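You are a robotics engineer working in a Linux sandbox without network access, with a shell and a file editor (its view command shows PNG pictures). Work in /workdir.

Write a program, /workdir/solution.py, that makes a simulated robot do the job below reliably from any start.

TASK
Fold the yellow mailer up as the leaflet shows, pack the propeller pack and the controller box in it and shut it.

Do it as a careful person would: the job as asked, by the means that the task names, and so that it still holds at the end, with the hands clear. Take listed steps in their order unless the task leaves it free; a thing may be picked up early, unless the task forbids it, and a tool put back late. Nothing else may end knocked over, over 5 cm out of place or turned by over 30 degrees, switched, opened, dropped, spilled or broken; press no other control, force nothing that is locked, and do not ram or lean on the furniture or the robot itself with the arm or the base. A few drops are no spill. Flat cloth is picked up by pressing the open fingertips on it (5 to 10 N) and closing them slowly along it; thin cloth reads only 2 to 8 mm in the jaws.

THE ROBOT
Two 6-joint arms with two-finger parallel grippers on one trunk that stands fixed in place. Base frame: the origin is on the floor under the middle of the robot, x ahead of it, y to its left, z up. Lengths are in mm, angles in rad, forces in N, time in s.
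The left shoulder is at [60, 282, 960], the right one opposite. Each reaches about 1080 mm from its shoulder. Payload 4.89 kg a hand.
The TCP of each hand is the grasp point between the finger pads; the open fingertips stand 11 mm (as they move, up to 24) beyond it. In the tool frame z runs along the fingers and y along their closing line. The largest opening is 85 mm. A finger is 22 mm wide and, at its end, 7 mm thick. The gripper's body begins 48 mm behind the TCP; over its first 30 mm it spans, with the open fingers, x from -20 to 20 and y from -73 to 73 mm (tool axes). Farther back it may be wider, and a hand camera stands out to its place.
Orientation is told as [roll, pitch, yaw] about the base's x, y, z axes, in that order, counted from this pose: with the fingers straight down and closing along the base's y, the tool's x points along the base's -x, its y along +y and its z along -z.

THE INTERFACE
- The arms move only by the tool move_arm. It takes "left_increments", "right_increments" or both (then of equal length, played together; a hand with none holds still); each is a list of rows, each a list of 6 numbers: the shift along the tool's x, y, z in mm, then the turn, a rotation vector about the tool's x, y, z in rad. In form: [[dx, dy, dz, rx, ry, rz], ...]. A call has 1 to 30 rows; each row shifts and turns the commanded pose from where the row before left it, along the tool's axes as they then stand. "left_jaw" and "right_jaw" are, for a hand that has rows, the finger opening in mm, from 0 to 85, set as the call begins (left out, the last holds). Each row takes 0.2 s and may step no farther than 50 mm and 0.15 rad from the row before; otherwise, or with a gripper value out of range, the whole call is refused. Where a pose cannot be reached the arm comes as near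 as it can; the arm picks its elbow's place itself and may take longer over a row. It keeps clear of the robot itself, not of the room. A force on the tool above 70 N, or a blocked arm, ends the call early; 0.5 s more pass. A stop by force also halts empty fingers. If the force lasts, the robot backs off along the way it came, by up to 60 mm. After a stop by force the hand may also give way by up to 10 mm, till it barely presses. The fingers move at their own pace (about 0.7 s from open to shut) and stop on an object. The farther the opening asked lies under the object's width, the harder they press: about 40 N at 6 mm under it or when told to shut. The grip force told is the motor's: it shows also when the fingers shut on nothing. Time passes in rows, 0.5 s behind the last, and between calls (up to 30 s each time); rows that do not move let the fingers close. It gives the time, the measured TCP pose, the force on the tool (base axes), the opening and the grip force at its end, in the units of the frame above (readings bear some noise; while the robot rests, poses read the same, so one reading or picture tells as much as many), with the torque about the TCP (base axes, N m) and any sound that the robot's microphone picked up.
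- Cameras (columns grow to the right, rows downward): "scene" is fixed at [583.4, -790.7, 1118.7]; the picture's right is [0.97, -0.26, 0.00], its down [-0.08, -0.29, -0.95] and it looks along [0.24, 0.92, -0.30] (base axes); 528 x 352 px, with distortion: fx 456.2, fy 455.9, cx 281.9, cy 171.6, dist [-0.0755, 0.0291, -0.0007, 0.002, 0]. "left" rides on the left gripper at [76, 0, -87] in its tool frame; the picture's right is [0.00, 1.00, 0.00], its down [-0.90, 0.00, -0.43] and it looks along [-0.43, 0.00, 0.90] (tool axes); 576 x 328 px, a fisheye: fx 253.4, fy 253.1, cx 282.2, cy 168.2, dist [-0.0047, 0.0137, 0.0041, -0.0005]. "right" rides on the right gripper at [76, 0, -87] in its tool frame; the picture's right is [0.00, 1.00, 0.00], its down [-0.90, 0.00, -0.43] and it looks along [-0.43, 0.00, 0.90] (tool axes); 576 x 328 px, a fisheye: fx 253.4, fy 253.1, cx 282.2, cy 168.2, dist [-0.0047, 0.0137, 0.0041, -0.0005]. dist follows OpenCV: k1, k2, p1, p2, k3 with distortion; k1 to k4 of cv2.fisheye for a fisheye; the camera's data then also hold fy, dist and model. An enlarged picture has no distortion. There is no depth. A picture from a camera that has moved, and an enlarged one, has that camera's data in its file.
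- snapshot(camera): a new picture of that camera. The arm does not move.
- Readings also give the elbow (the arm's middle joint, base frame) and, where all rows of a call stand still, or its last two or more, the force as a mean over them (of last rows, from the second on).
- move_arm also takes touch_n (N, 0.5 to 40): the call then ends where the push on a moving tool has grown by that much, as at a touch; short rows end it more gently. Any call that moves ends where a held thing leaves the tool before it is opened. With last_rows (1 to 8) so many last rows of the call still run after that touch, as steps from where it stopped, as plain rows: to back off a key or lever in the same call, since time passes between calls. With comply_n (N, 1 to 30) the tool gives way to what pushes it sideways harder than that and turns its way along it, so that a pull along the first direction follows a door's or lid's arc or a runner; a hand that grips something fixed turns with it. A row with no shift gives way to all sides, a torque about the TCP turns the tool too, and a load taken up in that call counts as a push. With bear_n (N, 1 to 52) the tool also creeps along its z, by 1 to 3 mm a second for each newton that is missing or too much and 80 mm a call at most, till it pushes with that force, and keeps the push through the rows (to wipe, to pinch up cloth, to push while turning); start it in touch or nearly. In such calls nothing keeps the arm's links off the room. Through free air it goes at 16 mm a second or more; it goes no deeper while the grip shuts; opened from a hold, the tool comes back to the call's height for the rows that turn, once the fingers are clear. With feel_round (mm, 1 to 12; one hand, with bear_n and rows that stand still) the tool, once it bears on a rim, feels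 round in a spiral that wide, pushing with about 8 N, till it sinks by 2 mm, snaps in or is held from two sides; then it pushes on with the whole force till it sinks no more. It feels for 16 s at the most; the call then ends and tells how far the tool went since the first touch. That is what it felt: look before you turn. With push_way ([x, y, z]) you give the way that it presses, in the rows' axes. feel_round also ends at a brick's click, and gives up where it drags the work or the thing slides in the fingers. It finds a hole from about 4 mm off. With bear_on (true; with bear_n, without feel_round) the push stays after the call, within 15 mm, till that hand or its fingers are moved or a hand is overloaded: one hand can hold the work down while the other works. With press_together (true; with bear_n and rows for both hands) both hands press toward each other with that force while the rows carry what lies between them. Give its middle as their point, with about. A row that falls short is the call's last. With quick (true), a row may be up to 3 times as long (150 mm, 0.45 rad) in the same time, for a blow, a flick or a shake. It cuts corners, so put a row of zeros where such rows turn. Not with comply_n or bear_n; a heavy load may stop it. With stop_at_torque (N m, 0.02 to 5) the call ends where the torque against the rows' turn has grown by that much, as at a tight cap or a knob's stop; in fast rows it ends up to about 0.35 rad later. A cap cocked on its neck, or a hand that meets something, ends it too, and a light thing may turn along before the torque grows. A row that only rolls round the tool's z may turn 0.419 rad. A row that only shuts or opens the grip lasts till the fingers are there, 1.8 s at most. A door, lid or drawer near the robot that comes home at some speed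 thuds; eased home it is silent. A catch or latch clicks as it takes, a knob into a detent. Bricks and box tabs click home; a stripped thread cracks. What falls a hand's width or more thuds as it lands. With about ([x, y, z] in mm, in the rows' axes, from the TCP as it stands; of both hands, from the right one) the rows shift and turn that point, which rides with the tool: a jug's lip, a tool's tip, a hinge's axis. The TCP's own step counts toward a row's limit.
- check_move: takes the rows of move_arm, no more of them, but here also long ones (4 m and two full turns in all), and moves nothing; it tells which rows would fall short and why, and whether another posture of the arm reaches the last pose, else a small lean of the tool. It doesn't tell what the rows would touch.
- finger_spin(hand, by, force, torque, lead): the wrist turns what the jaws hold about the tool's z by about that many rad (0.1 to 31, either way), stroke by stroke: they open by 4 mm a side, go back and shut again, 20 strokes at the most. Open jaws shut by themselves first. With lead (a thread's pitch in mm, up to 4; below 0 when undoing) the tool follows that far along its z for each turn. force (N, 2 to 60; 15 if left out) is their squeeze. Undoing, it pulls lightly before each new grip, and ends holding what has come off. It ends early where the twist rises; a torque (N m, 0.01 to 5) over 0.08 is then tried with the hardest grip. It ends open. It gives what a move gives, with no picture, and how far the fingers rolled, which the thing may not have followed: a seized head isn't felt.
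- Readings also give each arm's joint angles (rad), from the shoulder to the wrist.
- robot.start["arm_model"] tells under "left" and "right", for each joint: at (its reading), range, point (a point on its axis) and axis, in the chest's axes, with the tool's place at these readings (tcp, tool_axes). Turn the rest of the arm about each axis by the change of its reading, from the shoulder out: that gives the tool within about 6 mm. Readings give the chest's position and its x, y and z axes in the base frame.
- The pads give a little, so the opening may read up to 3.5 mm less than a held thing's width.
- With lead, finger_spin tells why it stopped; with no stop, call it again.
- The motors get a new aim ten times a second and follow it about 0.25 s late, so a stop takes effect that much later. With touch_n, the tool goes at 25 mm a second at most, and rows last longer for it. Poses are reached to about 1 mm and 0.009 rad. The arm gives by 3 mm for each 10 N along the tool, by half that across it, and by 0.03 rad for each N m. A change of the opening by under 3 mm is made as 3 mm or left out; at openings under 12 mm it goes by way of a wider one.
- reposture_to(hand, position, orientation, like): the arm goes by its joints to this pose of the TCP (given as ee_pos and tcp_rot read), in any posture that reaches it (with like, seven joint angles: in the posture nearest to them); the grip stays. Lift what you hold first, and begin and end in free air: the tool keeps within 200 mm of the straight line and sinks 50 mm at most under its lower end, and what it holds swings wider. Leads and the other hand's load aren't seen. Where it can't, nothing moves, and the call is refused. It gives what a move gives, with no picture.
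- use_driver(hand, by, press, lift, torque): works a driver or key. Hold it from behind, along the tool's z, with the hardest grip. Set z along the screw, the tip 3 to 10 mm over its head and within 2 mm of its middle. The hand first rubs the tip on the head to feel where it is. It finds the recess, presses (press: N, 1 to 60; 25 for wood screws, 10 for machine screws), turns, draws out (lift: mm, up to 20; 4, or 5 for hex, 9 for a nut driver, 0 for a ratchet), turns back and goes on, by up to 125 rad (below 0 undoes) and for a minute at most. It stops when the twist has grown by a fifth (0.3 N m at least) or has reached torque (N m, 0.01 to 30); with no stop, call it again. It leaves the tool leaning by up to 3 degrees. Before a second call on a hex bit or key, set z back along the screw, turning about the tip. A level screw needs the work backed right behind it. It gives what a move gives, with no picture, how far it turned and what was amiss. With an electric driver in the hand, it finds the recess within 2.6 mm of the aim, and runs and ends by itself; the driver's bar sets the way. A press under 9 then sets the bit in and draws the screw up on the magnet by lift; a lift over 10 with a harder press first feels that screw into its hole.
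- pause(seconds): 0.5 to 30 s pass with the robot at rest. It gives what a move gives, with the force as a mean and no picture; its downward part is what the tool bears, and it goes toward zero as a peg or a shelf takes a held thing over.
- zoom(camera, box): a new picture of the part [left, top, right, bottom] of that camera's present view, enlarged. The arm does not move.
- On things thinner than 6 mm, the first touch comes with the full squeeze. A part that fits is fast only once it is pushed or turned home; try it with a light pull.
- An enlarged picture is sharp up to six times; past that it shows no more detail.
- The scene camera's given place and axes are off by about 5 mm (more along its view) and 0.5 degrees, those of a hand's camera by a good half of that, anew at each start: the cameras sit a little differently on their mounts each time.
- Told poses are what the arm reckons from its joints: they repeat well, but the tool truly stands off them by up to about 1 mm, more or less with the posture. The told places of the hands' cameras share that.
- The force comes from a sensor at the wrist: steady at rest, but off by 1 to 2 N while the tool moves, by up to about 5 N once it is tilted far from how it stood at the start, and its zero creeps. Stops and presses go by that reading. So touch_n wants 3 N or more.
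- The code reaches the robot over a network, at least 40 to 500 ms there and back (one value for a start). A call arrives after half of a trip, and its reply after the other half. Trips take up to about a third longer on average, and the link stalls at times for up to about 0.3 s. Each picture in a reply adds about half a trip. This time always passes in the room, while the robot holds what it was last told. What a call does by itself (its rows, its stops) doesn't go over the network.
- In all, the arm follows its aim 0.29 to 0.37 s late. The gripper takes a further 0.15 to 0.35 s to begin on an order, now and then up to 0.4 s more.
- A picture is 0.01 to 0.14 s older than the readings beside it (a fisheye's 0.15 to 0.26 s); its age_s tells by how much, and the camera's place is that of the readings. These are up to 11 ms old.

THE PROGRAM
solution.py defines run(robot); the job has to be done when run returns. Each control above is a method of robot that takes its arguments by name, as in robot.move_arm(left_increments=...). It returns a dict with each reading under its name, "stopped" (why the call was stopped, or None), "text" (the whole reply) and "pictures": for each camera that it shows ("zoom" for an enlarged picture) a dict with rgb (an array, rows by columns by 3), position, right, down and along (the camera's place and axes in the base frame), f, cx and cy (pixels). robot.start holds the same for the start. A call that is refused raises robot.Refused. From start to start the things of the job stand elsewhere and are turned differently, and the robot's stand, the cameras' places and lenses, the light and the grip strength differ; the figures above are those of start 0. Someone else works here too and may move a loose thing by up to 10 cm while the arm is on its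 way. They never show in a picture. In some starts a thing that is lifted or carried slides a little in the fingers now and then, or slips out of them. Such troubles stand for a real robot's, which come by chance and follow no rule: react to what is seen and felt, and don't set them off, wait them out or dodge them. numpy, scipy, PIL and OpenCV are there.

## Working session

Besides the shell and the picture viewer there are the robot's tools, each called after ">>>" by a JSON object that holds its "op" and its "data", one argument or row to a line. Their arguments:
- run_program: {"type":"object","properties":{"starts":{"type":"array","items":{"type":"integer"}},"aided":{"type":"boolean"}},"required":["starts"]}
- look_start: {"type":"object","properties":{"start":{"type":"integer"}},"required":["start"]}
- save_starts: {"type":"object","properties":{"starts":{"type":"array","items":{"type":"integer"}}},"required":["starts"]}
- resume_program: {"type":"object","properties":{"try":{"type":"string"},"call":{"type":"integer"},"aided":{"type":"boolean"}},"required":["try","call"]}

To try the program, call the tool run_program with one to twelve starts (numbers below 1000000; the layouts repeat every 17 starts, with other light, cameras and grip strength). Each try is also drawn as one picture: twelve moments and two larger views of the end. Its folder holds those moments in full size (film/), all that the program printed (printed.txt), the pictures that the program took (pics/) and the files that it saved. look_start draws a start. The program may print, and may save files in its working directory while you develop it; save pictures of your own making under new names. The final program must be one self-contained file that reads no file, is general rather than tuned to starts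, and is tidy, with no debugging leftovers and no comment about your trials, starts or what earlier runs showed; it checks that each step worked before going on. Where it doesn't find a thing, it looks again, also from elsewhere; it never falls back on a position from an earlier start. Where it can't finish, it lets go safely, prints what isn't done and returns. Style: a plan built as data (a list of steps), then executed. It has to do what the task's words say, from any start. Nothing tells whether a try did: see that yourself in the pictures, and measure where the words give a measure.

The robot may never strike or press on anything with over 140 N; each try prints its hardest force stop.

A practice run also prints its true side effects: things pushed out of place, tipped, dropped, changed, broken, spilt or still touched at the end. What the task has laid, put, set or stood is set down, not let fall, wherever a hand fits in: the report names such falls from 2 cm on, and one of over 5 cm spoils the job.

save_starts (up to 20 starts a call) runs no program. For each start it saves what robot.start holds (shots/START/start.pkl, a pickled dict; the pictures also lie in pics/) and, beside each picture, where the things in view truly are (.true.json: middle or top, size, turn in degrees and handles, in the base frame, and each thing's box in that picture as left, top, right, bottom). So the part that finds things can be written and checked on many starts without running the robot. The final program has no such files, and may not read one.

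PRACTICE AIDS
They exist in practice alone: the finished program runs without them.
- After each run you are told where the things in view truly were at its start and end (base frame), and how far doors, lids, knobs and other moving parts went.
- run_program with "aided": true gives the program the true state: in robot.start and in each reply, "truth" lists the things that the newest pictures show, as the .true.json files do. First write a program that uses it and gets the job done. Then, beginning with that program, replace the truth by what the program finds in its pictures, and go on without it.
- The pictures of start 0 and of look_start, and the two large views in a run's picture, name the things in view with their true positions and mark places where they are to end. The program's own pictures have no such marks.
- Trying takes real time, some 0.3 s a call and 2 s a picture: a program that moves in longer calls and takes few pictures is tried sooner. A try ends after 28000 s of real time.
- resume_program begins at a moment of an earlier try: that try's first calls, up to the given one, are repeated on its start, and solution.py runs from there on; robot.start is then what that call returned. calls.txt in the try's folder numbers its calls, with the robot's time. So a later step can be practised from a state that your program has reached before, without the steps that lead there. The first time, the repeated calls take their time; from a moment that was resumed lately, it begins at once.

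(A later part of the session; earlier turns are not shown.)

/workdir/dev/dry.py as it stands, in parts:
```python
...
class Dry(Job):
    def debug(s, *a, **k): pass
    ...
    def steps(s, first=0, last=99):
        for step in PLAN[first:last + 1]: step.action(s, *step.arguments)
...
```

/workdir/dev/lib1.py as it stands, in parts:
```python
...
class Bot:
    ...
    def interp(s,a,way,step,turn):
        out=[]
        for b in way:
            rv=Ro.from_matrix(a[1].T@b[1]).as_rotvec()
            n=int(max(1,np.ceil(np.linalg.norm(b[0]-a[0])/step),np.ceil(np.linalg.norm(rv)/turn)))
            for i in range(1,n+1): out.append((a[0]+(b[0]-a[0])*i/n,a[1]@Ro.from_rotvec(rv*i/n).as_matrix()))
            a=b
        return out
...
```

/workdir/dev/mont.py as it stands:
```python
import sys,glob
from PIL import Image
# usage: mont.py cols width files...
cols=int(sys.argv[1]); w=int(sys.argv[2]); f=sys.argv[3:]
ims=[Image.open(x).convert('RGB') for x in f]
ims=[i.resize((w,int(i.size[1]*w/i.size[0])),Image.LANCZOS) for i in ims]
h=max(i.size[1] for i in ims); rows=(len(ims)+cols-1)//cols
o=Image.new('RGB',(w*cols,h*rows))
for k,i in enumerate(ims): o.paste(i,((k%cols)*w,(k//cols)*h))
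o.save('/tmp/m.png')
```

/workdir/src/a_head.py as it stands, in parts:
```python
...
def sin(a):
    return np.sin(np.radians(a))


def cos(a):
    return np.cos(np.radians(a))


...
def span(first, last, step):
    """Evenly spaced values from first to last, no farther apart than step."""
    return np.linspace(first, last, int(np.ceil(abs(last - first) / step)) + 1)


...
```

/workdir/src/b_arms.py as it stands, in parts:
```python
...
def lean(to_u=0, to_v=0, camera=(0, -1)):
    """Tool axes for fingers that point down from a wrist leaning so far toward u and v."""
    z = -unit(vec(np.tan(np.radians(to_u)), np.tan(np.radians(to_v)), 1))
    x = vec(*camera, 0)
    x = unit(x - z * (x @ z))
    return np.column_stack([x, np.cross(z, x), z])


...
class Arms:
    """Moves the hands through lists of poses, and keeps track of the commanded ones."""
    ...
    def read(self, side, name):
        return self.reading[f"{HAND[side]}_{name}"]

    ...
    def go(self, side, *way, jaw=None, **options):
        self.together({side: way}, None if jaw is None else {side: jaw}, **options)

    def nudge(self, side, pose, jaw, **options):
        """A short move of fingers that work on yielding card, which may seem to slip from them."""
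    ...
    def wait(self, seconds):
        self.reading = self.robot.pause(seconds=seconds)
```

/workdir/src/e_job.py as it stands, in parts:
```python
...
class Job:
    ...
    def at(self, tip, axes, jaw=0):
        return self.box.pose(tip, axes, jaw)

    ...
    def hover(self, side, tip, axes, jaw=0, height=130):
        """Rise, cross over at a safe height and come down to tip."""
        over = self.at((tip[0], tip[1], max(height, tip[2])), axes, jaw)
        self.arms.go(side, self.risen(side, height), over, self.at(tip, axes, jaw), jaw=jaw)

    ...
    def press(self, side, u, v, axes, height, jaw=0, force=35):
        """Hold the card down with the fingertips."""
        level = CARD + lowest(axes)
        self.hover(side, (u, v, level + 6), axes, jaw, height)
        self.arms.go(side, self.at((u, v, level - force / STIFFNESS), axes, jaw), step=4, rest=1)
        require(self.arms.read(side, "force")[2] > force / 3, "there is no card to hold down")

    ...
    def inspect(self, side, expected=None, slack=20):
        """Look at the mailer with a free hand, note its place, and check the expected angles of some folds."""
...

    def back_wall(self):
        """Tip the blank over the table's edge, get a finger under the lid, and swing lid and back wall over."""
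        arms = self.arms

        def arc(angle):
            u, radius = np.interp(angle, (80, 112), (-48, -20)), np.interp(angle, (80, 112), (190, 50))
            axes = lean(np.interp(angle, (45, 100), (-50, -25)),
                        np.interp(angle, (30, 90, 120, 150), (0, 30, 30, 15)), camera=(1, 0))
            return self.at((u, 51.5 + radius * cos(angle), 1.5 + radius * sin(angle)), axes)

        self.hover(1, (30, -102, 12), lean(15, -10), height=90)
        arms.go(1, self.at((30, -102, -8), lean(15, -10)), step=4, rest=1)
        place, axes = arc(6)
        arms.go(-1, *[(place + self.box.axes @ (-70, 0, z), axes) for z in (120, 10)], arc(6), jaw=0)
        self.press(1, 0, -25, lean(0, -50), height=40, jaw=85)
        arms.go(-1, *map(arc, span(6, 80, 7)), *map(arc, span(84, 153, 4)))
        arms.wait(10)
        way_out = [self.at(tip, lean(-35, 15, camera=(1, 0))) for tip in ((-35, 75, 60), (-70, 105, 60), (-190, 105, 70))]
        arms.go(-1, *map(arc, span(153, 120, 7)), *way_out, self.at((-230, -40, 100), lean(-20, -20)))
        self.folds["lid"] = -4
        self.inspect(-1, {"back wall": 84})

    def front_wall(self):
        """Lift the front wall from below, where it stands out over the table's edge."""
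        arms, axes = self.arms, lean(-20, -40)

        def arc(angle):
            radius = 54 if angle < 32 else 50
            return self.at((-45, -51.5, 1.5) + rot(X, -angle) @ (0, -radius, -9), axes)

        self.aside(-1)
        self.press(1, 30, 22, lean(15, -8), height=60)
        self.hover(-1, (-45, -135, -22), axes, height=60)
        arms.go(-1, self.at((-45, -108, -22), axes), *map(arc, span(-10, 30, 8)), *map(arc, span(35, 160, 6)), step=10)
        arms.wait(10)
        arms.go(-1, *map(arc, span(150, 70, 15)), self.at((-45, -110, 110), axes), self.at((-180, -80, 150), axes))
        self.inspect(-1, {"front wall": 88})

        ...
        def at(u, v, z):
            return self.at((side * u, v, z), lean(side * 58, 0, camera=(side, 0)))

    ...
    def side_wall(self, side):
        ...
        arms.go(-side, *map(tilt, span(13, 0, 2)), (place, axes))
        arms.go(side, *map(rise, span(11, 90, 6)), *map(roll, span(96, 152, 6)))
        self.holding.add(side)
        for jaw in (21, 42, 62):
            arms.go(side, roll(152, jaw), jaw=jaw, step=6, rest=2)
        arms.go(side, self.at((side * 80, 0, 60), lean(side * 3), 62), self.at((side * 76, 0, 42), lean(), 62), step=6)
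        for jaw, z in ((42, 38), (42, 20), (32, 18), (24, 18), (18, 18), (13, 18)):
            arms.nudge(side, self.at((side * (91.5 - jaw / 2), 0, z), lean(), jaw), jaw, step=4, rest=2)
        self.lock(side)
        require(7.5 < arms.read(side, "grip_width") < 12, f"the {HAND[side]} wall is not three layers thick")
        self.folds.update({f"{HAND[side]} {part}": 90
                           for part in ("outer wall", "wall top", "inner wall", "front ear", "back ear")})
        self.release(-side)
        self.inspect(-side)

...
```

```bash
cd /workdir && cat src/c_shapes.py src/d_eyes.py
```

```text
# ---------------------------------------------------------------- the things

def symmetric(*half):
    return [*half, *[(-u, v) for u, v in reversed(half)]]


def blank_panels():
    """For each panel: the one it hangs on, its way out from their crease, and its flat outline."""
    panels = {
        "floor": (None, (0, 0), symmetric((88.3, -51.5), (88.3, 51.5))),
        "front wall": ("floor", (0, -1), symmetric((85, -51.5), (85, -113))),
        "back wall": ("floor", (0, 1), symmetric((85, 51.5), (85, 114.3))),
        "lid": ("back wall", (0, 1), symmetric((77.3, 114.3), (77.3, 214))),
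        "tuck flap": ("lid", (0, 1), symmetric((75, 214), (72.5, 253), (67, 265), (56, 270))),
    }
    ear = [(85, 55), (130.5, 55), (130.5, 96), (109, 111), (85, 111)]
    for side, name in HAND.items():
        for part, parent, outline in (
                ("front ear", "front wall", [(u, -v) for u, v in ear]),
                ("back ear", "back wall", ear),
                ("outer wall", "floor", [(88.3, -51.5), (151.2, -51.5), (151.2, 51.5), (88.3, 51.5)]),
                ("wall top", f"{name} outer wall", [(151.2, -50), (158.2, -50), (158.2, 50), (151.2, 50)]),
                ("inner wall", f"{name} wall top", [(158.2, -48), (216.5, -45), (216.5, 45), (158.2, 48)]),
                ("wing", "lid", [(77.3, 117), (96, 123), (116, 139), (130, 162), (130, 188), (77.3, 207)])):
            panels[f"{name} {part}"] = parent, (side, 0), [(side * u, v) for u, v in outline]
    return panels


PANELS = blank_panels()
Item = namedtuple("Item", "name colour size level turn")    # level and turn: how it lies in the mailer
CONTROLLER = Item("controller box", "blue", (70, 52, 18), CARD, 90)
PROPELLERS = Item("propeller pack", "green", (132, 46, 17), CARD + 18, 0)
LABEL = (-0.41, 0.16)       # across an item's top, in widths from its middle: a white label between coloured bands


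def ring(corners):
    """An outline with points along its edges, which a fisheye bends."""
    corners = np.asarray(corners, float)
    return np.vstack([corners[i - 1] + np.outer(np.arange(4) / 4, corner - corners[i - 1])
                      for i, corner in enumerate(corners)])


def mailer_faces(frame, folds):
    """The outlines in the room of the mailer's panels, with its creases at these angles."""
    poses, faces = {None: (frame.world((0, 0, CARD / 2)), frame.axes)}, []
    for name, (parent, way, outline) in PANELS.items():
        origin, axes = poses[parent]
        flat, way = np.pad(ring(outline), ((0, 0), (0, 1))), vec(*way, 0)
        if folds.get(name):
            crease, turn = way * min(flat @ way), rot(np.cross(way, Z), folds[name])
            origin, axes = origin + axes @ (crease - turn @ crease), axes @ turn
        poses[name] = origin, axes
        faces += [origin + (flat + offset * Z) @ axes.T for offset in (-CARD / 2, 0, CARD / 2)]
    return faces


def item_faces(frame, item, level=0):
    """The outlines in the room of an item's sides, top and label, when its bottom is at this level."""
    length, width, height = item.size
    corners = [(u * length / 2, v * width / 2) for u, v in ((1, 1), (-1, 1), (-1, -1), (1, -1))]
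    sides = [[(*corners[i - 1], 0), (*corner, 0), (*corner, height), (*corners[i - 1], height)]
             for i, corner in enumerate(corners)]
    top = [(u, v, height) for u, v in corners]
    label = [(u, LABEL[int(v > 0)] * width, height) for u, v in corners]
    return [frame.world(ring(face) + level * Z) for face in (*sides, top, label)]


# ---------------------------------------------------------------- the eyes

PLAN_X, PLAN_Y = np.arange(450, 1150, 2.0), np.arange(-560, 720, 2.0)     # the grid of a plan of the table


def ramp(values, low, high):
    return np.clip((values - low) / (high - low), 0, 1)


class View:
    """A picture from a hand's fisheye: how much of each colour its pixels hold, and where things show in it."""

    def __init__(self, picture, mount):
        self.picture, self.mount = picture, mount
        rgb = picture["rgb"].astype(np.float32)
        least = rgb.min(axis=2)
        red, green, blue = np.moveaxis(rgb / np.median(rgb[least >= np.percentile(least, 90)], axis=0), 2, 0)
        total = red + green + blue + 0.15
        self.share = {"yellow": ramp((np.minimum(red, green) - blue) / total, 0.07, 0.17),
                      "green": ramp((green - np.maximum(red, blue)) / total, 0.02, 0.08),
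                      "blue": ramp((blue - np.maximum(red, green)) / total, 0.03, 0.10)}
        coloured = np.maximum.reduce(list(self.share.values()))
        enclosed = ndimage.binary_erosion(ndimage.binary_fill_holes(self.share["yellow"] > 0.5))
        self.share["yellow"][enclosed] = 1                            # what lies in the mailer counts as part of it
        self.share["white"] = ramp(np.minimum.reduce([red, green, blue]), 0.42, 0.55) * (1 - coloured)
        self.known = np.maximum(ramp(total, 1.2, 1.6), coloured)      # what is dark may be a hand that hides things

    def project(self, points):
        picture = self.picture
        axes = np.column_stack([picture[name] for name in ("right", "down", "along")])
        seen = (np.asarray(points) - picture["position"]) @ axes - self.mount[:3]
        seen = seen @ Rotation.from_rotvec(self.mount[3:], degrees=True).as_matrix()
        radius = np.hypot(seen[..., 0], seen[..., 1]) + 1e-9
        angle = np.arctan2(radius, seen[..., 2])
        bent = angle * np.polyval([*picture["dist"][3::-1], 1], angle ** 2) / radius
        return seen[..., :2] * bent[..., None] * (picture["f"], picture["fy"]) + (picture["cx"], picture["cy"])

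    def draw(self, faces):
        """How much of each pixel these faces would cover."""
        drawn, corners = np.zeros_like(self.known), self.project(np.vstack(faces))
        low = np.clip(corners.min(axis=0) - 1, 0, np.subtract(drawn.shape[::-1], 1)).astype(int)
        high = np.clip(corners.max(axis=0) + 2, low + 1, drawn.shape[::-1]).astype(int)
        fine = np.zeros((high - low)[::-1] * 4, np.uint8)
        corners = np.round(((corners - low) * 4 + 1.5) * 16).astype(np.int32)
        for face in np.split(corners, np.cumsum([len(face) for face in faces[:-1]])):
            cv2.fillPoly(fine, [face], 255, shift=4)
        drawn[low[1]:high[1], low[0]:high[0]] = cv2.resize(fine, None, fx=0.25, fy=0.25, interpolation=cv2.INTER_AREA)
        return drawn / 255

    def plan(self, layer, height):
        """A layer of the picture as it would lie at this height over the table."""
        x, y = np.meshgrid(PLAN_X, PLAN_Y, indexing="ij")
        pixels = self.project(np.dstack([x, y, np.full_like(x, TABLE + height)])).astype(np.float32)
        return cv2.remap(layer, pixels, None, cv2.INTER_LINEAR)


def plan_of(views, colour, height=0):
    """How much of a colour these views show at each place over the table."""
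    known = sum(view.plan(view.known, height) for view in views)
    return sum(view.plan(view.known * view.share[colour], height) for view in views) / (known + 0.1)


def covered(faces):
    """The places of a plan that lie under these faces."""
    plan = np.zeros((len(PLAN_X), len(PLAN_Y)), np.uint8)
    for face in faces:
        cv2.fillPoly(plan, [np.int32((face[:, 1::-1] - (PLAN_Y[0], PLAN_X[0])) / 2)], 1)
    return plan > 0


def patches(plan):
    """The points (x, y) of each patch in a plan, the largest first."""
    labels, count = ndimage.label(plan)
    found = [np.argwhere(labels == label) for label in range(1, count + 1)]
    return [np.column_stack([PLAN_X[cells[:, 0]], PLAN_Y[cells[:, 1]]]) for cells in sorted(found, key=len)[::-1]]


def differences(views, drawings, colour):
    return [view.known * (drawn - view.share[colour]) for view, drawn in zip(views, drawings)]


def misfit(views, drawings, colour):
    return sum(np.abs(difference).sum() for difference in differences(views, drawings, colour))


def agreement(views, drawings, colour):
    """Of what can be seen at and round the drawn thing, the part where the drawings and the colour agree."""
    both = either = 0
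    for view, drawn in zip(views, drawings):
        seen = view.share[colour] * cv2.dilate(drawn, np.ones((15, 15)))
        both += (view.known * np.minimum(drawn, seen)).sum()
        either += (view.known * np.maximum(drawn, seen)).sum()
    return both / (either + 50)


def fit(errors_at, spread, blurs=(10, 5, 5, 2.5, 2.5, 1.2, 1.2)):
    """The offsets, each of about its spread at most, that make the pictures from errors_at(offsets) least."""
    spread = np.asarray(spread, float)
    offsets, probes = np.zeros(len(spread)), np.diag(np.minimum(spread, 1.5))

    def blurred(offsets, blur):
        pictures = [cv2.GaussianBlur(picture, (0, 0), blur) for picture in errors_at(offsets)]
        return np.concatenate([picture[::2, ::2].ravel() for picture in pictures])

    for blur in blurs:
        errors = blurred(offsets, blur)
        slopes = np.array([(blurred(offsets + probe / 2, blur) - blurred(offsets - probe / 2, blur)) / probe.max()
                           for probe in probes])
        weighted, prior = slopes / (1 + (errors / 0.3) ** 2), np.diag(0.5 / spread ** 2)
        offsets -= np.linalg.solve(weighted @ slopes.T + prior, weighted @ errors + prior @ offsets)
    return offsets


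def mailer_drawings(views, frame, folds):
    faces = mailer_faces(frame, folds)
    return [view.draw(faces) for view in views]


def fit_mailer(views, guesses, folds, loose=()):
    """The mailer's frame and folds, fitted from the best of some guesses; only the loose folds may change."""
    guess = min(guesses, key=lambda frame: misfit(views, mailer_drawings(views, frame, folds), "yellow"))

    def state(offsets):
        return guess.moved(*offsets[:3]), {**folds, **{name: folds[name] + offset
                                                       for name, offset in zip(loose, offsets[3:])}}

    return state(fit(lambda offsets: differences(views, mailer_drawings(views, *state(offsets)), "yellow"),
                     [40, 40, 15] + [8] * len(loose)))


def find_blank(views):
    """The frame of the flat blank, or None."""
    for patch in patches(plan_of(views, "yellow", CARD) > 0.5)[:2]:
        middles = [Frame(*patch.mean(axis=0), yaw) for yaw in range(0, 360, 8)]
        frame, _ = fit_mailer(views, [Frame(*middle.world((0, -48, 0))[:2], middle.yaw) for middle in middles], {})
        if agreement(views, mailer_drawings(views, frame, {}), "yellow") > 0.85:
            return frame
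    return None


def follow_mailer(views, frame, folds, doubted):
    """The frame and folds of a mailer that was last seen about so, or None; the doubted folds may be anything."""
    loose = [name for name in ("back wall", "lid", "front wall") if name in folds and name not in doubted] + doubted
    shifts = span(-100, 100, 25)
    for guesses in ([frame], [frame.moved(x, y, yaw) for x in shifts for y in shifts for yaw in (-20, 0, 20)]):
        place, angles = fit_mailer(views, guesses, folds, loose)
        for name in doubted:        # of angles that look alike, the one nearest to the expected is taken
            angles[name] = min([angles[name], *range(-10, 131, 10)], key=lambda angle: abs(angle - folds[name]) + misfit(
                views, mailer_drawings(views, place, {**angles, name: angle}), "yellow"))
        place, angles = fit_mailer(views, [place], angles, loose)
        if agreement(views, mailer_drawings(views, place, angles), "yellow") > 0.88:
            return place, angles
    return None


def item_drawings(views, frame, item, level):
    faces = item_faces(frame, item, level)
    return [view.draw(faces) - view.draw(faces[-1:]) for view in views]


def find_item(views, item, level=0):
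    """The frame of an item that lies flat at about this level, or None."""
    length, width, height = item.size
    plan = plan_of(views, item.colour, level + height / 2)
    grid = np.dstack(np.meshgrid(*[np.arange(-50, 51) * 2.0] * 2, [TABLE], indexing="ij"))
    matches = []
    for yaw in range(0, 180, 10):
        beyond = (np.abs(Frame(0, 0, yaw).local(grid)) - (length / 2, width / 2, 1e3)).max(axis=2)
        score = cv2.filter2D(plan, -1, np.select([beyond < 3, beyond < 20], [1.0, -1.0]))
        row, column = np.unravel_index(score.argmax(), score.shape)
        matches.append((score.max(), PLAN_X[row], PLAN_Y[column], yaw))
    turns = [Frame(*max(matches)[1:]).moved(0, 0, turn) for turn in range(0, 360, 90)]
    guess = min((Frame(*frame.world((0, v, 0))[:2], frame.yaw) for frame in turns for v in span(-24, 24, 4)),
                key=lambda frame: misfit(views, item_drawings(views, frame, item, level), item.colour))

    def errors(offsets):
        return differences(views, item_drawings(views, guess.moved(*offsets), item, level), item.colour)

    frame = guess.moved(*fit(errors, (20, 20, 20), blurs=(3, 2, 1.2, 1.2)))
    return frame if agreement(views, item_drawings(views, frame, item, level), item.colour) > 0.55 else None


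def find_edge(views):
    """The x of the table's near edge, where the dark floor gives way to white, or None."""
    white = sum(view.plan(view.share["white"], 0) for view in views)
    rise = np.diff(white[:, np.abs(PLAN_Y) < 400].mean(axis=1), prepend=np.inf) / len(views)
    rise = ndimage.gaussian_filter1d(np.clip(rise, 0, None), 1)
    near = np.abs(PLAN_X - PLAN_X[rise.argmax()]) < 7
    return np.average(PLAN_X[near], weights=rise[near]) if rise[near].sum() > 0.2 else None


def calibrate(views, frame):
    """Fit how the cameras sit on the hands to these views of the flat blank; gives the blank's frame."""
    mounts = list({id(view.mount): view.mount for view in views}.values())

    def errors(offsets):
        for mount, values in zip(mounts, np.split(offsets[3:], len(mounts))):
            mount[:] = values * (1, 1, 1, 0.2, 0.2, 0.2)
        return differences(views, mailer_drawings(views, frame.moved(*offsets[:3]), {}), "yellow")

    offsets = fit(errors, [20, 20, 10] + [2, 2, 2, 1.2, 1.2, 1.2] * len(mounts), blurs=(3, 1.5, 1.2))
    errors(offsets)
    return frame.moved(*offsets[:3])
```

```bash
cd /workdir && cat dev/harness.py dev/mk.py dev/last.sh; ls dev runs | head -80
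```

```text
# ================================================================ dev harness
import pickle, time, io, traceback
np.set_printoptions(precision=1, suppress=True, linewidth=200)
LOG = open('log.txt', 'w'); LOG2 = open('detail.txt', 'w')
def detail(*a):
    LOG2.write(' '.join(str(x) for x in a) + '\n'); LOG2.flush()
def log(*a):
    LOG.write(' '.join(str(x) for x in a) + '\n'); LOG.flush(); detail(*a)
def short(n): return ''.join(w[0] for w in n.replace('yellow mailer ', '').replace('lid wing', 'wing').split()).upper() if n not in ('lid', 'yellow mailer lid') else 'LID'
class Spy:
    def __init__(s, r, n): s.r = r; s.start = r.start; s.Refused = r.Refused; s.n = n; s.T = {}; s.fmax = 0
    def __getattr__(s, name):
        def f(**k):
            r = getattr(s.r, name)(**k); s.n += 1
            if name in ('snapshot', 'zoom'): s.T.update({t['name']: t for t in r.get('truth') or []}); return r
            s.T = {}
            extra = [l[:110] for l in r['text'].split('\n') if not l.startswith(('t:', 'left_', 'right_', 'chest')) and 'joints allow' not in l and 'changed by as much' not in l]
            hs = ''.join(h[0].upper() for h in ('left', 'right') if h + '_increments' in k)
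            s.fmax = max(s.fmax, np.linalg.norm(r['left_force']), np.linalg.norm(r['right_force']))
            where = [x.name + ':' + str(x.lineno) for x in traceback.extract_stack() if x.name not in ('f', 'go', 'move', 'together', 'nudge')][-1]
            detail(f"  #{s.n} {r['t']} {where} {hs} FL {r['left_force']} w{r['left_grip_width']} FR {r['right_force']} w{r['right_grip_width']}")
            if extra: log(f'      #{s.n} {where}', *extra)
            return r
        return f
class PK(pickle.Pickler):
    def persistent_id(s, o):
        return o.__name__ if isinstance(o, type) and globals().get(o.__name__) is o else None
class UPK(pickle.Unpickler):
    def persistent_load(s, i): return globals()[i]
def off(f, t, p=360): return np.r_[f.origin[:2] - t['centre'][:2], wrap(f.yaw - t['yaw'], p)]
class Dev(Job):
    def truth(self):
        T = self.robot.T; m = T.get('yellow mailer')
        A = sorted((short(n), t['now']) for n, t in T.items() if 'now' in t and abs(t['now']) > 2.5 and (abs(t['now'] - 90) > 2.5 or 'lid' in n or 'tuck' in n))
        return ' '.join(f'{n}={a:.0f}' for n, a in A) + (f" box {m['centre'][:2]} {m['yaw']} tilt {m['tilt']} err {off(self.box, m)}" if m and self.box else '')
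    def debug(self, size=0.17):
        p = self.robot.start['pictures']['scene'] if 'scene' in self.robot.start['pictures'] else pickle.loads(SCENE)
        d = (self.box or Frame(700, 40, 0)).world((0, 20, 60)) - p['position']; z = d @ p['along']
        cx, cy = p['cx'] + p['f'] * (d @ p['right']) / z, p['cy'] + p['f'] * (d @ p['down']) / z
        h = p['f'] * size * 1000 / z; H, W = p['shape']  if 'shape' in p else p['rgb'].shape[:2]
        try:
            self.robot.zoom(camera='scene', box=[int(max(0, cx - h * 1.3)), int(max(0, cy - h * .87)), int(min(W, cx + h * 1.3)), int(min(H, cy + h * .87))])
        except self.robot.Refused: self.robot.snapshot(camera='scene')
        log('    dbg', self.truth(), [self.box.local(self.arms.tip(s)) for s in HAND] if self.box else '')
    def angles(self, cam='scene'):
        self.robot.snapshot(camera=cam); log('    ang', self.truth())
    def inspect(self, side, expected=None, **k):
        try: return Job.inspect(self, side, expected, **k)
        finally: log(f'    #{self.robot.n} saw', ' '.join(f'{short(n)}={self.folds.get(n, -99):.0f}' for n in {**{k: 0 for k in ('back wall', 'lid', 'front wall') if k in self.folds}, **(expected or {})}), '|', self.truth())
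    def search(self, what, find, views=(), least=1):
        r = Job.search(self, what, find, views, least); t = self.robot.T.get('yellow mailer' if what == 'blank' else what)
        if isinstance(r[0], Frame): log('    found', what, r[0].origin[:2], f'{r[0].yaw:.0f}', 'err', t and off(r[0], t, 180), len(r[1]), 'views')
        else: log(f'    found edge {r[0]:.1f}')
        return r
    def trace(self, side, way, labels=None):
        rob = self.arms.robot; self.arms.robot = rob.r; out = []
        for i, p in enumerate(way):
            self.arms.go(side, p); rob.n += 1
            out.append(f"{labels[i] if labels is not None else i:.0f}:" + ','.join(f'{x:.0f}' for x in np.array(self.arms.read(side, 'force')) @ self.box.axes))
        self.arms.robot = rob; log('    trace uvz', ' '.join(out))
    def save(self, name):
        st = {k: v for k, v in self.__dict__.items() if k not in ('robot', 'arms')}
        with open(f'state_{name}.pkl', 'wb') as f: PK(f).dump((self.robot.n, st, {k: v for k, v in self.arms.__dict__.items() if k not in ('robot', 'reading')}))
    def steps(self, first=0, last=99, tries=1):
        for i, step in list(enumerate(PLAN))[first:last + 1]:
            self.save(i); log(f'[{i}] @{self.robot.n} {step.action.__name__}', *[getattr(a, 'colour', a) for a in step.arguments])
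            for n in range(tries):
                try:
                    step.action(self, *step.arguments); break
                except Failed as e:
                    log('  TROUBLE', e); self.debug()
                    if n == tries - 1: raise
                    self.withdraw()
            if self.robot.fmax > 45: log(f'    fmax {self.robot.fmax:.0f}')
            self.robot.fmax = 0
        self.save(i + 1); log(f'[{i + 1}] @{self.robot.n} end')
def run(robot):
    n, st, ar = UPK(io.BytesIO(STATE)).load() if STATE else (0, {}, {})
    job = Dev(Spy(robot, n)); job.__dict__.update(st); job.arms.__dict__.update(ar)
    try:
        script(job)
    except Failed as e:
        log('FAILED', e)
"""mk.py [RUNDIR-prefix STATE] < script : builds a dev solution.py (e.g. mk.py 036_start3 12)"""
import sys,glob,pickle,re,pickletools
src=''.join(open(f).read() for f in sorted(glob.glob('src/*.py')))
state=b''; p={}
if len(sys.argv)>1:
    d=glob.glob(f'runs/{sys.argv[1]}*')[0]; start=int(d.split('start')[1].split('_')[0])
    p=dict(pickle.load(open(f'shots/{start%17}/start.pkl','rb'))['pictures']['scene']); p['shape']=p.pop('rgb').shape[:2]
    state=open(f'{d}/state_{sys.argv[2]}.pkl','rb').read()
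    print(d,'resume call',[a for o,a,_ in pickletools.genops(state) if o.name.startswith('BININT')][0])
open('solution.py','w').write(src+open('dev/harness.py').read()+f'\nSCENE={pickle.dumps(p)!r}\nSTATE={state!r}\n'+sys.stdin.read())
#!/bin/bash
# last.sh [cols width] : log of the newest run + montage of its zooms
d=$(ls -d /workdir/runs/*/ | tail -1); echo $d; cat ${d}log.txt | cut -c1-260 | sed -E 's/ [LR][FB]E=(89|90)//g; s/ [LR]OW=90//g; s/ FW=(89|90)//; s/ [LR](WT=9[45]|IW=8[45])//g; s/; the commanded pose is now the measured one//' | tail -${N:-70}; tail -5 ${d}printed.txt
rm -f /tmp/m.png; python3 /workdir/dev/mont.py ${1:-3} ${2:-440} $(ls ${d}pics/*zoom.png | tail -${K:-12}) 2>/dev/null
dev:
dry.py
harness.py
kin.py
last.sh
lib.py
lib0.py
lib1.py
maps.py
mk.py
mont.py
vis.py

runs:
002_start2
003_start2
004_start2
005_start2
006_start2
007_start2
008_start2
009_start2
010_start11
011_start11
012_start11
013_start0
014_start0
015_start0
016_start0
017_start0
018_start0
019_start0
020_start0
021_start0
022_start0
023_start0
024_start0
025_start0
026_start0
027_start0
028_start0
029_start0
030_start0
031_start0
032_start0
033_start0
034_start0
035_start1
035_start10
035_start12
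035_start13
035_start14
035_start3
035_start6
035_start7
035_start8
035_start9
036_start0
036_start6
036_start7
037_start7
038_start7
```

```bash
cd /workdir && dev/last.sh 3 440; cat runs/038_start7/detail.txt | cut -c1-200 | tail -40
```

```text
/workdir/runs/038_start7/
seesaw FW=-3 box [662.0, 37.0] -92.0 tilt 26 err [ 8.5  0.8 -0.6] [ 0.5  0.2 -0.2] [ 0.1 -0.4  3.7] 0.0
under FW=-3 box [661.0, 37.0] -92.0 tilt 26 err [ 9.5  0.8 -0.6] [-0.9 -0.9 -0.3] [-0.5 -0.8  4.1] 0.0
pressed BW=7 LID=6 box [654.0, 30.0] -95.0 tilt 0 err [16.5  7.8  2.4] [-1.2 -0.2 -1.2] [ 4.7 -1.8 32.8] 85.5
40 BW=34 LID=12 box [654.0, 30.0] -95.0 tilt 0 err [16.5  7.8  2.4] [-2.2  0.5 -0.8] [ 4.6 -1.5 32.7] 85.5
80 BW=72 LID=11 TF=3 box [654.0, 30.0] -95.0 tilt 0 err [16.5  7.8  2.4] [-0.9 -0.1  0.8] [ 4.  -1.1 32.4] 85.5
112 BW=102 box [654.0, 30.0] -95.0 tilt 0 err [16.5  7.8  2.4] [-0.9  1.8  2.9] [ 4.4 -1.5 32.7] 85.5
132 BW=124 box [654.0, 30.0] -95.0 tilt 0 err [16.5  7.8  2.4] [0.4 1.2 2.3] [ 4.9 -1.1 32.6] 85.5
142 BW=134 LID=-4 box [654.0, 30.0] -95.0 tilt 0 err [16.5  7.8  2.4] [0.7 3.4 4.8] [ 4.6 -1.6 32.6] 85.5
153 BW=138 LBE=-7 LID=-11 RBE=-7 box [654.0, 30.0] -95.0 tilt 0 err [16.5  7.8  2.4] [ 1.6  5.7 15. ] [ 4.7 -1.4 32.2] 85.5
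    dbg BW=138 LBE=-7 LID=-11 RBE=-7 box [654.0, 30.0] -95.0 tilt 0 err [16.5  7.8  2.4] [array([-19.6,  11.1,  32.6]), array([ -1.4, -24. ,  11.7])]
  #45 99.5 hover:494 R FL [0.2, -0.4, -0.4] w0.0 FR [-0.1, -1.2, 1.7] w0.0
  #46 101.7 script:1101 R FL [0.2, -0.5, -0.2] w0.0 FR [-0.4, -0.1, 3.7] w0.0
seesaw FW=-3 box [662.0, 37.0] -92.0 tilt 26 err [ 8.5  0.8 -0.6] [ 0.5  0.2 -0.2] [ 0.1 -0.4  3.7] 0.0
  #48 106.8 script:1103 L FL [-0.9, 0.9, -0.3] w0.0 FR [-0.8, 0.5, 4.1] w0.0
under FW=-3 box [661.0, 37.0] -92.0 tilt 26 err [ 9.5  0.8 -0.6] [-0.9 -0.9 -0.3] [-0.5 -0.8  4.1] 0.0
  #50 110.0 hover:494 R FL [-0.8, 0.6, -0.6] w0.0 FR [-1.1, -0.6, 1.3] w85.2
  #51 112.5 press:504 R FL [-0.1, 1.2, -1.2] w0.0 FR [-2.0, -4.6, 32.8] w85.5
pressed BW=7 LID=6 box [654.0, 30.0] -95.0 tilt 0 err [16.5  7.8  2.4] [-1.2 -0.2 -1.2] [ 4.7 -1.8 32.8] 85.5
  #53 116.1 script:1106 L FL [0.6, 2.2, -0.8] w0.0 FR [-1.7, -4.5, 32.7] w85.5
40 BW=34 LID=12 box [654.0, 30.0] -95.0 tilt 0 err [16.5  7.8  2.4] [-2.2  0.5 -0.8] [ 4.6 -1.5 32.7] 85.5
  #55 119.2 script:1106 L FL [-0.1, 0.9, 0.8] w0.0 FR [-1.3, -3.9, 32.4] w85.5
80 BW=72 LID=11 TF=3 box [654.0, 30.0] -95.0 tilt 0 err [16.5  7.8  2.4] [-0.9 -0.1  0.8] [ 4.  -1.1 32.4] 85.5
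  #57 122.2 script:1106 L FL [1.8, 0.8, 2.9] w0.0 FR [-1.7, -4.3, 32.7] w85.5
112 BW=102 box [654.0, 30.0] -95.0 tilt 0 err [16.5  7.8  2.4] [-0.9  1.8  2.9] [ 4.4 -1.5 32.7] 85.5
  #59 124.8 script:1106 L FL [1.2, -0.5, 2.3] w0.0 FR [-1.3, -4.8, 32.6] w85.5
132 BW=124 box [654.0, 30.0] -95.0 tilt 0 err [16.5  7.8  2.4] [0.4 1.2 2.3] [ 4.9 -1.1 32.6] 85.5
  #61 127.3 script:1106 L FL [3.4, -0.9, 4.8] w0.0 FR [-1.8, -4.5, 32.6] w85.5
142 BW=134 LID=-4 box [654.0, 30.0] -95.0 tilt 0 err [16.5  7.8  2.4] [0.7 3.4 4.8] [ 4.6 -1.6 32.6] 85.5
  #63 129.6 script:1106 L FL [5.6, -1.9, 15.0] w0.0 FR [-1.6, -4.6, 32.2] w85.5
153 BW=138 LBE=-7 LID=-11 RBE=-7 box [654.0, 30.0] -95.0 tilt 0 err [16.5  7.8  2.4] [ 1.6  5.7 15. ] [ 4.7 -1.4 32.2] 85.5
    dbg BW=138 LBE=-7 LID=-11 RBE=-7 box [654.0, 30.0] -95.0 tilt 0 err [16.5  7.8  2.4] [array([-19.6,  11.1,  32.6]), array([ -1.4, -24. ,  11.7])]
```

View /workdir/start0/pics/000_scene.png

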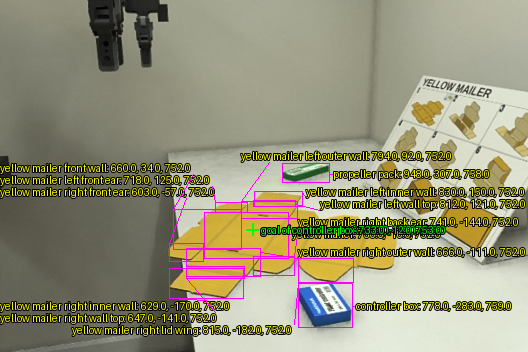

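```bash
cd /workdir && python3 - <<'E'
import re
s=open('src/e_job.py').read()
a=s.index('    def back_wall(self):'); b=s.index('    def front_wall(self):')
s=s[:a]+'''    def back_wall(self):
        """Tip the blank over the table's edge, get a finger under the lid, and swing lid and back wall over."""
        arms = self.arms

        def arc(angle):
            u, radius = np.interp(angle, (80, 112), (-48, -20)), np.interp(angle, (80, 112), (190, 50))
            axes = lean(np.interp(angle, (45, 100), (-50, -25)),
                        np.interp(angle, (30, 90, 120, 150), (0, 30, 30, 15)), camera=(1, 0))
            return self.at((u, 51.5 + radius * cos(angle), 1.5 + radius * sin(angle)), axes)

        for peak in (150, 152, 156):
            way_out = [self.at(tip, lean(-35, 15, camera=(1, 0))) for tip in ((-35, 75, 60), (-70, 105, 60), (-190, 105, 70))]
            way_out.append(self.at((-230, -40, 100), lean(-20, -20)))
            if self.folds.get("back wall", 0) < 30:
                self.hover(1, (30, -102, 12), lean(15, -10), height=90)
                arms.go(1, self.at((30, -102, -2), lean(15, -10)), step=2, rest=1)
                place, axes = arc(6)
                arms.go(-1, *[(place + self.box.axes @ (-70, 0, z), axes) for z in (120, 10)], arc(6), jaw=0)
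                arms.go(1, self.at((30, -102, 10), lean(15, -10)), step=2)
                way_in = [*map(arc, span(6, 80, 7)), *map(arc, span(84, 116, 4))]
            else:
                way_in = way_out[::-1]
            self.press(1, 0, -30, lean(0, -62), height=40, jaw=85)
            arms.go(-1, *way_in, *map(arc, span(120, peak, 4)))
            arms.wait(10)
            arms.go(-1, *map(arc, span(peak, 120, 7)), *way_out)
            self.folds.setdefault("lid", 0)
            self.inspect(-1, {"back wall": 86})
            if self.folds["back wall"] > 86:
                break

'''+s[b:]
s=s.replace('''        self.lock(side)
''','''        arms.nudge(side, self.at((side * 85, 25, 32), lean(0, -40), 13), 13, step=5, turn=4)
        arms.nudge(side, self.at((side * 85, 25, 16), lean(0, -40), 13), 13, step=3, rest=2)
        arms.nudge(side, arms.aim[side], 0, rest=5)
''')
open('src/e_job.py','w').write(s)
E
cat dev/dry.py; python3 dev/dry.py <<'E'
j.steps(8,8)
E
```

```text
"""dry.py [edge y] < script : kinematics-only run of a script; reports reach and wrist margins per call"""
import sys, glob; sys.path.insert(0, '/workdir/dev')
exec(''.join(open(f).read() for f in sorted(glob.glob('/workdir/src/*.py'))))
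from kin import Arm
import inspect
np.set_printoptions(precision=2, suppress=True, linewidth=200)
def log(*a): pass
class Fake:
    class Refused(Exception): pass
    def __init__(s):
        s.arm = {h: Arm(0, h) for h in ('left', 'right')}; s.q = {h: a.q0 for h, a in s.arm.items()}
        s.pose = {h: a.fk(a.q0)[:2] for h, a in s.arm.items()}; s.jaw = dict(left=85, right=85); s.start = s.reply(); s.rows = 0
    def reply(s):
        r = dict(stopped=None, text='')
        for h, (p, R) in s.pose.items():
            r[h + '_ee_pos'] = p; r[h + '_tcp_rot'] = Rotation.from_matrix(R @ np.diag([-1., 1, -1])).as_euler('xyz')
            r[h + '_grip_width'] = s.jaw[h]; r[h + '_force'] = [0, 0, 30]; r[h + '_joint angles'] = s.q[h]
        return r
    def pause(s, **k): return s.reply()
    def move_arm(s, **k):
        where = [f'{f.function}:{f.lineno}' for f in inspect.stack()[2:6] if f.function not in ('go', 'move', '<module>', 'script')]
        for h in s.arm:
            s.jaw[h] = k.get(h + '_jaw', s.jaw[h]); Q = []; E = 0
            for row in k.get(h + '_increments', []):
                assert np.linalg.norm(row[:3]) <= 50 and np.linalg.norm(row[3:]) <= 0.15
                p, R = s.pose[h]; s.pose[h] = (p + R @ row[:3], R @ Rotation.from_rotvec(row[3:]).as_matrix())
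                s.q[h], e = s.arm[h].ik(s.pose[h], s.q[h]); Q.append(s.q[h]); E = max(E, e)
            if Q:
                Q = np.array(Q); s.rows += len(Q); el, w2, w3 = Q[:, 3].min(), np.abs(np.sin(Q[:, 5])).min(), np.abs(Q[:, 6]).max()
                if E > 0.5 or el < 0.45 or w2 < 0.35 or w3 > 2.8: print(h, where, f'err {E:.0f} elbow {el:.2f} sinw2 {w2:.2f} w3 {w3:.2f}')
        return s.reply()
def require(*a): pass
def find_item(views, item, level=0): return views[0].items[item]
class Dry(Job):
    def debug(s, *a, **k): pass
    def angles(s, *a): pass
    def view(s, side): return s
    def inside(s, *a): return False
    def inspect(s, side, expected=None, **k):
        s.hover(side, (side * 110, 0, 260), lean(side * 18, 0, camera=(side, 0)), height=260); s.folds.update(expected or {})
    def steps(s, first=0, last=99):
        for step in PLAN[first:last + 1]: step.action(s, *step.arguments)
exec(sys.stdin.read())
for edge, y in [(600, 40), (650, 40)] if len(sys.argv) < 2 else [tuple(map(float, a.split(','))) for a in sys.argv[1:]]:
    j = Dry(Fake()); j.edge = edge; j.box = Frame(edge + 70, y, -90); j.items = {CONTROLLER: Frame(edge + 230, -300, 0), PROPELLERS: Frame(edge + 200, 420, 0)}
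    print('edge', edge, 'y', y); script(j); print(' rows', j.robot.rows)Traceback (most recent call last):
  File "/workdir/dev/dry.py", line 43, in <module>
    exec(sys.stdin.read())
    ~~~~^^^^^^^^^^^^^^^^^^
  File "<string>", line 1, in <module>
NameError: name 'j' is not defined
```

```bash
cd /workdir && python3 dev/dry.py <<'E'
def script(j): j.steps(8)
E
python3 dev/mk.py 036_start7 8 <<'E'
def script(j):
    w=j.arms.wait
    def wait(s): w(s); j.debug()
    j.arms.wait=wait
    j.steps(8,16)
E
```

```text
edge 600 y 40
 rows 1915
edge 650 y 40
left ['together:166', 'back_wall:724', 'steps:42'] err 0 elbow 0.40 sinw2 0.64 w3 1.56
left ['together:166', 'back_wall:730', 'steps:42'] err 0 elbow 0.41 sinw2 0.64 w3 1.74
 rows 1915
runs/036_start7 resume call 44
```

>>> {"op": "resume_program", "data": {
  "try": "036_start7",
  "call": 44,
  "aided": true
}}

```text
start 7: the program crashed; ended at 97 s after 0 calls; force stops 0; side effects: none; picture: runs/039_start7/film.png
truly, at the start (base frame, mm): yellow mailer middle [768.0, 114.0, 752.0], turned -76.0 degrees; propeller pack middle [759.0, 360.0, 760.0], turned -38.0 degrees; yellow mailer inside top [772.0, 115.0, 753.0], turned -76.0 degrees; controller box middle [951.0, -176.0, 759.0], turned -127.0 degrees; yellow mailer left inner wall middle [723.0, 297.0, 751.0], turned to 0.0 degrees (shut 90.0, open 0.0); yellow mailer left front ear middle [663.0, 199.0, 752.0], turned to -0.0 degrees (shut 90.0, open 0.0); yellow mailer right front ear middle [715.0, -10.0, 752.0], turned to -0.0 degrees (shut 90.0, open 0.0); yellow mailer left wall top middle [731.0, 264.0, 751.0], turned to -0.0 degrees (shut 90.0, open 0.0); yellow mailer left outer wall middle [739.0, 230.0, 751.0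], turned to -0.0 degrees (shut 90.0, open 0.0); yellow mailer right inner wall middle [814.0, -69.0, 751.0], turned to 0.0 degrees (shut 90.0, open 0.0); red plug middle [651.0, -453.0, 757.0], turned 0.0 degrees; yellow mailer right wall top middle [805.0, -36.0, 751.0], turned to 0.0 degrees (shut 90.0, open 0.0); yellow mailer right outer wall middle [797.0, -3.0, 751.0], turned to -0.0 degrees (shut 90.0, open 0.0); yellow plug middle [714.0, -460.0, 756.0], turned 0.0 degrees; yellow mailer front wall middle [688.0, 94.0, 752.0], turned to -0.0 degrees (shut 90.0, open 0.0); yellow mailer left back ear middle [821.0, 238.0, 751.0], turned to 0.0 degrees (shut 90.0, open 0.0)
truly, at the end (base frame, mm): yellow mailer middle [671.0, 37.0, 752.0], turned -92.0 degrees; propeller pack middle [808.0, 442.0, 758.0], turned 0.0 degrees; yellow mailer inside top [675.0, 37.0, 753.0], turned -92.0 degrees; controller box middle [800.0, -329.0, 759.0], turned -180.0 degrees; yellow mailer right wall top middle [664.0, -118.0, 752.0], turned to 0.0 degrees (shut 90.0, open 0.0); yellow mailer right outer wall middle [665.0, -83.0, 751.0], turned to -0.0 degrees (shut 90.0, open 0.0); yellow mailer right inner wall middle [662.0, -151.0, 752.0], turned to 0.0 degrees (shut 90.0, open 0.0); yellow mailer left outer wall middle [676.0, 157.0, 751.0], turned to -0.0 degrees (shut 90.0, open 0.0); yellow mailer left wall top middle [677.0, 192.0, 752.0], turned to 0.0 degrees (shut 90.0, open 0.0); yellow mailer left inner wall middle [679.0, 226.0, 752.0], turned to 0.0 degrees (shut 90.0, open 0.0); yellow mailer right back ear middle [747.0, -74.0, 752.0], turned to 0.0 degrees (shut 90.0, open 0.0); yellow mailer left back ear middle [757.0, 141.0, 752.0], turned to 0.0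 degrees (shut 90.0, open 0.0); yellow mailer left front ear middle [594.0, 148.0, 752.0], turned to 0.0 degrees (shut 90.0, open 0.0); yellow mailer right front ear middle [584.0, -67.0, 752.0], turned to 0.0 degrees (shut 90.0, open 0.0); yellow mailer right lid wing middle [830.0, -70.0, 752.0], turned to 0.0 degrees (shut 90.0, open 0.0); yellow mailer back wall middle [754.0, 34.0, 751.0], turned to -0.0 degrees (shut 90.0, open 0.0)
truly, parts that move: yellow mailer left inner wall turns from 90 (shut) to 0 (open) degrees: 0 at the start, 0 to 0 on the way, 0 at the end; yellow mailer left front ear turns from 90 (shut) to 0 (open) degrees: -0 at the start, -0 to -0 on the way, 0 at the end; yellow mailer right front ear turns from 90 (shut) to 0 (open) degrees: -0 at the start, -0 to -0 on the way, 0 at the end; yellow mailer left wall top turns from 90 (shut) to 0 (open) degrees: -0 at the start, -0 to -0 on the way, 0 at the end; yellow mailer left outer wall turns from 90 (shut) to 0 (open) degrees: -0 at the start, -0 to -0 on the way, -0 at the end; yellow mailer right inner wall turns from 90 (shut) to 0 (open) degrees: 0 at the start, 0 to 0 on the way, 0 at the end; yellow mailer right wall top turns from 90 (shut) to 0 (open) degrees: 0 at the start, 0 to 0 on the way, 0 at the end; yellow mailer right outer wall turns from 90 (shut) to 0 (open) degrees: -0 at the start, -0 to -0 on the way, -0 at the end
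Traceback (most recent call last):
  File "solution.py", line 1097, in run
    script(job)
    ~~~~~~^^^^^
  File "solution.py", line 1107, in script
    j.steps(8,16)
    ~~~~~~~^^^^^^
  File "solution.py", line 1082, in steps
    self.save(i); log(f'[{i}] @{self.robot.n} {step.action.__name__}', *[getattr(a, 'colour', a) for a in step.arguments])
    ~~~~~~~~~^^^
  File "solution.py", line 1079, in save
    with open(f'state_{name}.pkl', 'wb') as f: PK(f).dump((self.robot.n, st, {k: v for k, v in self.arms.__dict__.items() if k not in ('robot', 'reading')}))
                                               ~~~~~~~~~~^^^^^^^^^^^^^^^^^^^^^^^^^^^^^^^^^^^^^^^^^^^^^^^^^^^^^^^^^^^^^^^^^^^^^^^^^^^^^^^^^^^^^^^^^^^^^^^^^^^^
AttributeError: Can't get local object 'script.<locals>.wait'
```

```bash
cd /workdir && python3 dev/mk.py 036_start7 8 <<'E'
def script(j):
    w=Arms.wait
    def wait(a,s): w(a,s); j.debug()
    Arms.wait=wait
    j.steps(8,16)
E
```

```text
runs/036_start7 resume call 44
```

>>> {"op": "resume_program", "data": {
  "try": "036_start7",
  "call": 44,
  "aided": true
}}

```text
start 7: the program ran to its end; ended at 567 s after 161 calls; force stops 0; side effects: none; picture: runs/040_start7/film.png
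truly, at the start (base frame, mm): yellow mailer middle [768.0, 114.0, 752.0], turned -76.0 degrees; propeller pack middle [759.0, 360.0, 760.0], turned -38.0 degrees; yellow mailer inside top [772.0, 115.0, 753.0], turned -76.0 degrees; controller box middle [951.0, -176.0, 759.0], turned -127.0 degrees; yellow mailer left inner wall middle [723.0, 297.0, 751.0], turned to 0.0 degrees (shut 90.0, open 0.0); yellow mailer left front ear middle [663.0, 199.0, 752.0], turned to -0.0 degrees (shut 90.0, open 0.0); yellow mailer right front ear middle [715.0, -10.0, 752.0], turned to -0.0 degrees (shut 90.0, open 0.0); yellow mailer left wall top middle [731.0, 264.0, 751.0], turned to -0.0 degrees (shut 90.0, open 0.0); yellow mailer left outer wall middle [739.0, 230.0, 751.0], turned to -0.0 degrees (shut 90.0, open 0.0); yellow mailer right inner wall middle [814.0, -69.0, 751.0], turned to 0.0 degrees (shut 90.0, open 0.0); red plug middle [651.0, -453.0, 757.0], turned 0.0 degrees; yellow mailer right wall top middle [805.0, -36.0, 751.0], turned to 0.0 degrees (shut 90.0, open 0.0); yellow mailer right outer wall middle [797.0, -3.0, 751.0], turned to -0.0 degrees (shut 90.0, open 0.0); yellow plug middle [714.0, -460.0, 756.0], turned 0.0 degrees; yellow mailer front wall middle [688.0, 94.0, 752.0], turned to -0.0 degrees (shut 90.0, open 0.0); yellow mailer left back ear middle [821.0, 238.0, 751.0], turned to 0.0 degrees (shut 90.0, open 0.0)
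truly, at the end (base frame, mm): yellow mailer middle [686.0, 37.0, 751.0], turned -93.0 degrees; propeller pack middle [808.0, 442.0, 758.0], turned 0.0 degrees; yellow mailer inside top [690.0, 37.0, 753.0], turned -93.0 degrees; controller box middle [800.0, -329.0, 759.0], turned -180.0 degrees; yellow mailer left lid wing middle [746.0, 133.0, 865.0], turned to 13.6 degrees (shut 90.0, open 0.0); yellow mailer tuck flap middle [758.0, 33.0, 941.0], turned to 0.6 degrees (shut 90.0, open 0.0); yellow mailer left wall top middle [691.0, 122.0, 815.0], turned to 87.8 degrees (shut 90.0, open 0.0); yellow mailer right lid wing middle [740.0, -66.0, 864.0], turned to 0.0 degrees (shut 90.0, open 0.0); yellow mailer left outer wall middle [691.0, 125.0, 783.0], turned to 89.6 degrees (shut 90.0, open 0.0); yellow mailer left front ear middle [662.0, 124.0, 782.0], turned to 89.4 degrees (shut 90.0, open 0.0); yellow mailer left inner wall middle [690.0, 118.0, 784.0], turned to 91.6 degrees (shut 90.0, open 0.0); yellow mailer left back ear middle [720.0, 120.0, 782.0], turned to 89.4 degrees (shut 90.0, open 0.0); yellow mailer right wall top middle [681.0, -48.0, 815.0], turned to 89.6 degrees (shut 90.0, open 0.0); yellow mailer lid middle [746.0, 34.0, 864.0], turned to -8.3 degrees (shut 90.0, open 0.0); yellow mailer right front ear middle [652.0, -46.0, 782.0], turned to 89.4 degrees (shut 90.0, open 0.0); yellow mailer right outer wall middle [681.0, -51.0, 783.0], turned to 89.6 degrees (shut 90.0, open 0.0)
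truly, parts that move: yellow mailer left inner wall turns from 90 (shut) to 0 (open) degrees: 0 at the start, 0 to 109.2 on the way, 91.6 at the end; yellow mailer left front ear turns from 90 (shut) to 0 (open) degrees: -0 at the start, -25.6 to 159.5 on the way, 89.4 at the end; yellow mailer right front ear turns from 90 (shut) to 0 (open) degrees: -0 at the start, -25.6 to 164.2 on the way, 89.4 at the end; yellow mailer left wall top turns from 90 (shut) to 0 (open) degrees: -0 at the start, -0 to 99.6 on the way, 87.8 at the end; yellow mailer left outer wall turns from 90 (shut) to 0 (open) degrees: -0 at the start, -0 to 90.4 on the way, 89.6 at the end; yellow mailer right inner wall turns from 90 (shut) to 0 (open) degrees: 0 at the start, 0 to 109.5 on the way, 89.8 at the end; yellow mailer right wall top turns from 90 (shut) to 0 (open) degrees: 0 at the start, 0 to 99.2 on the way, 89.6 at the end; yellow mailer right outer wall turns from 90 (shut) to 0 (open) degrees: -0 at the start, -0 to 90.4 on the way, 89.6 at the end
```

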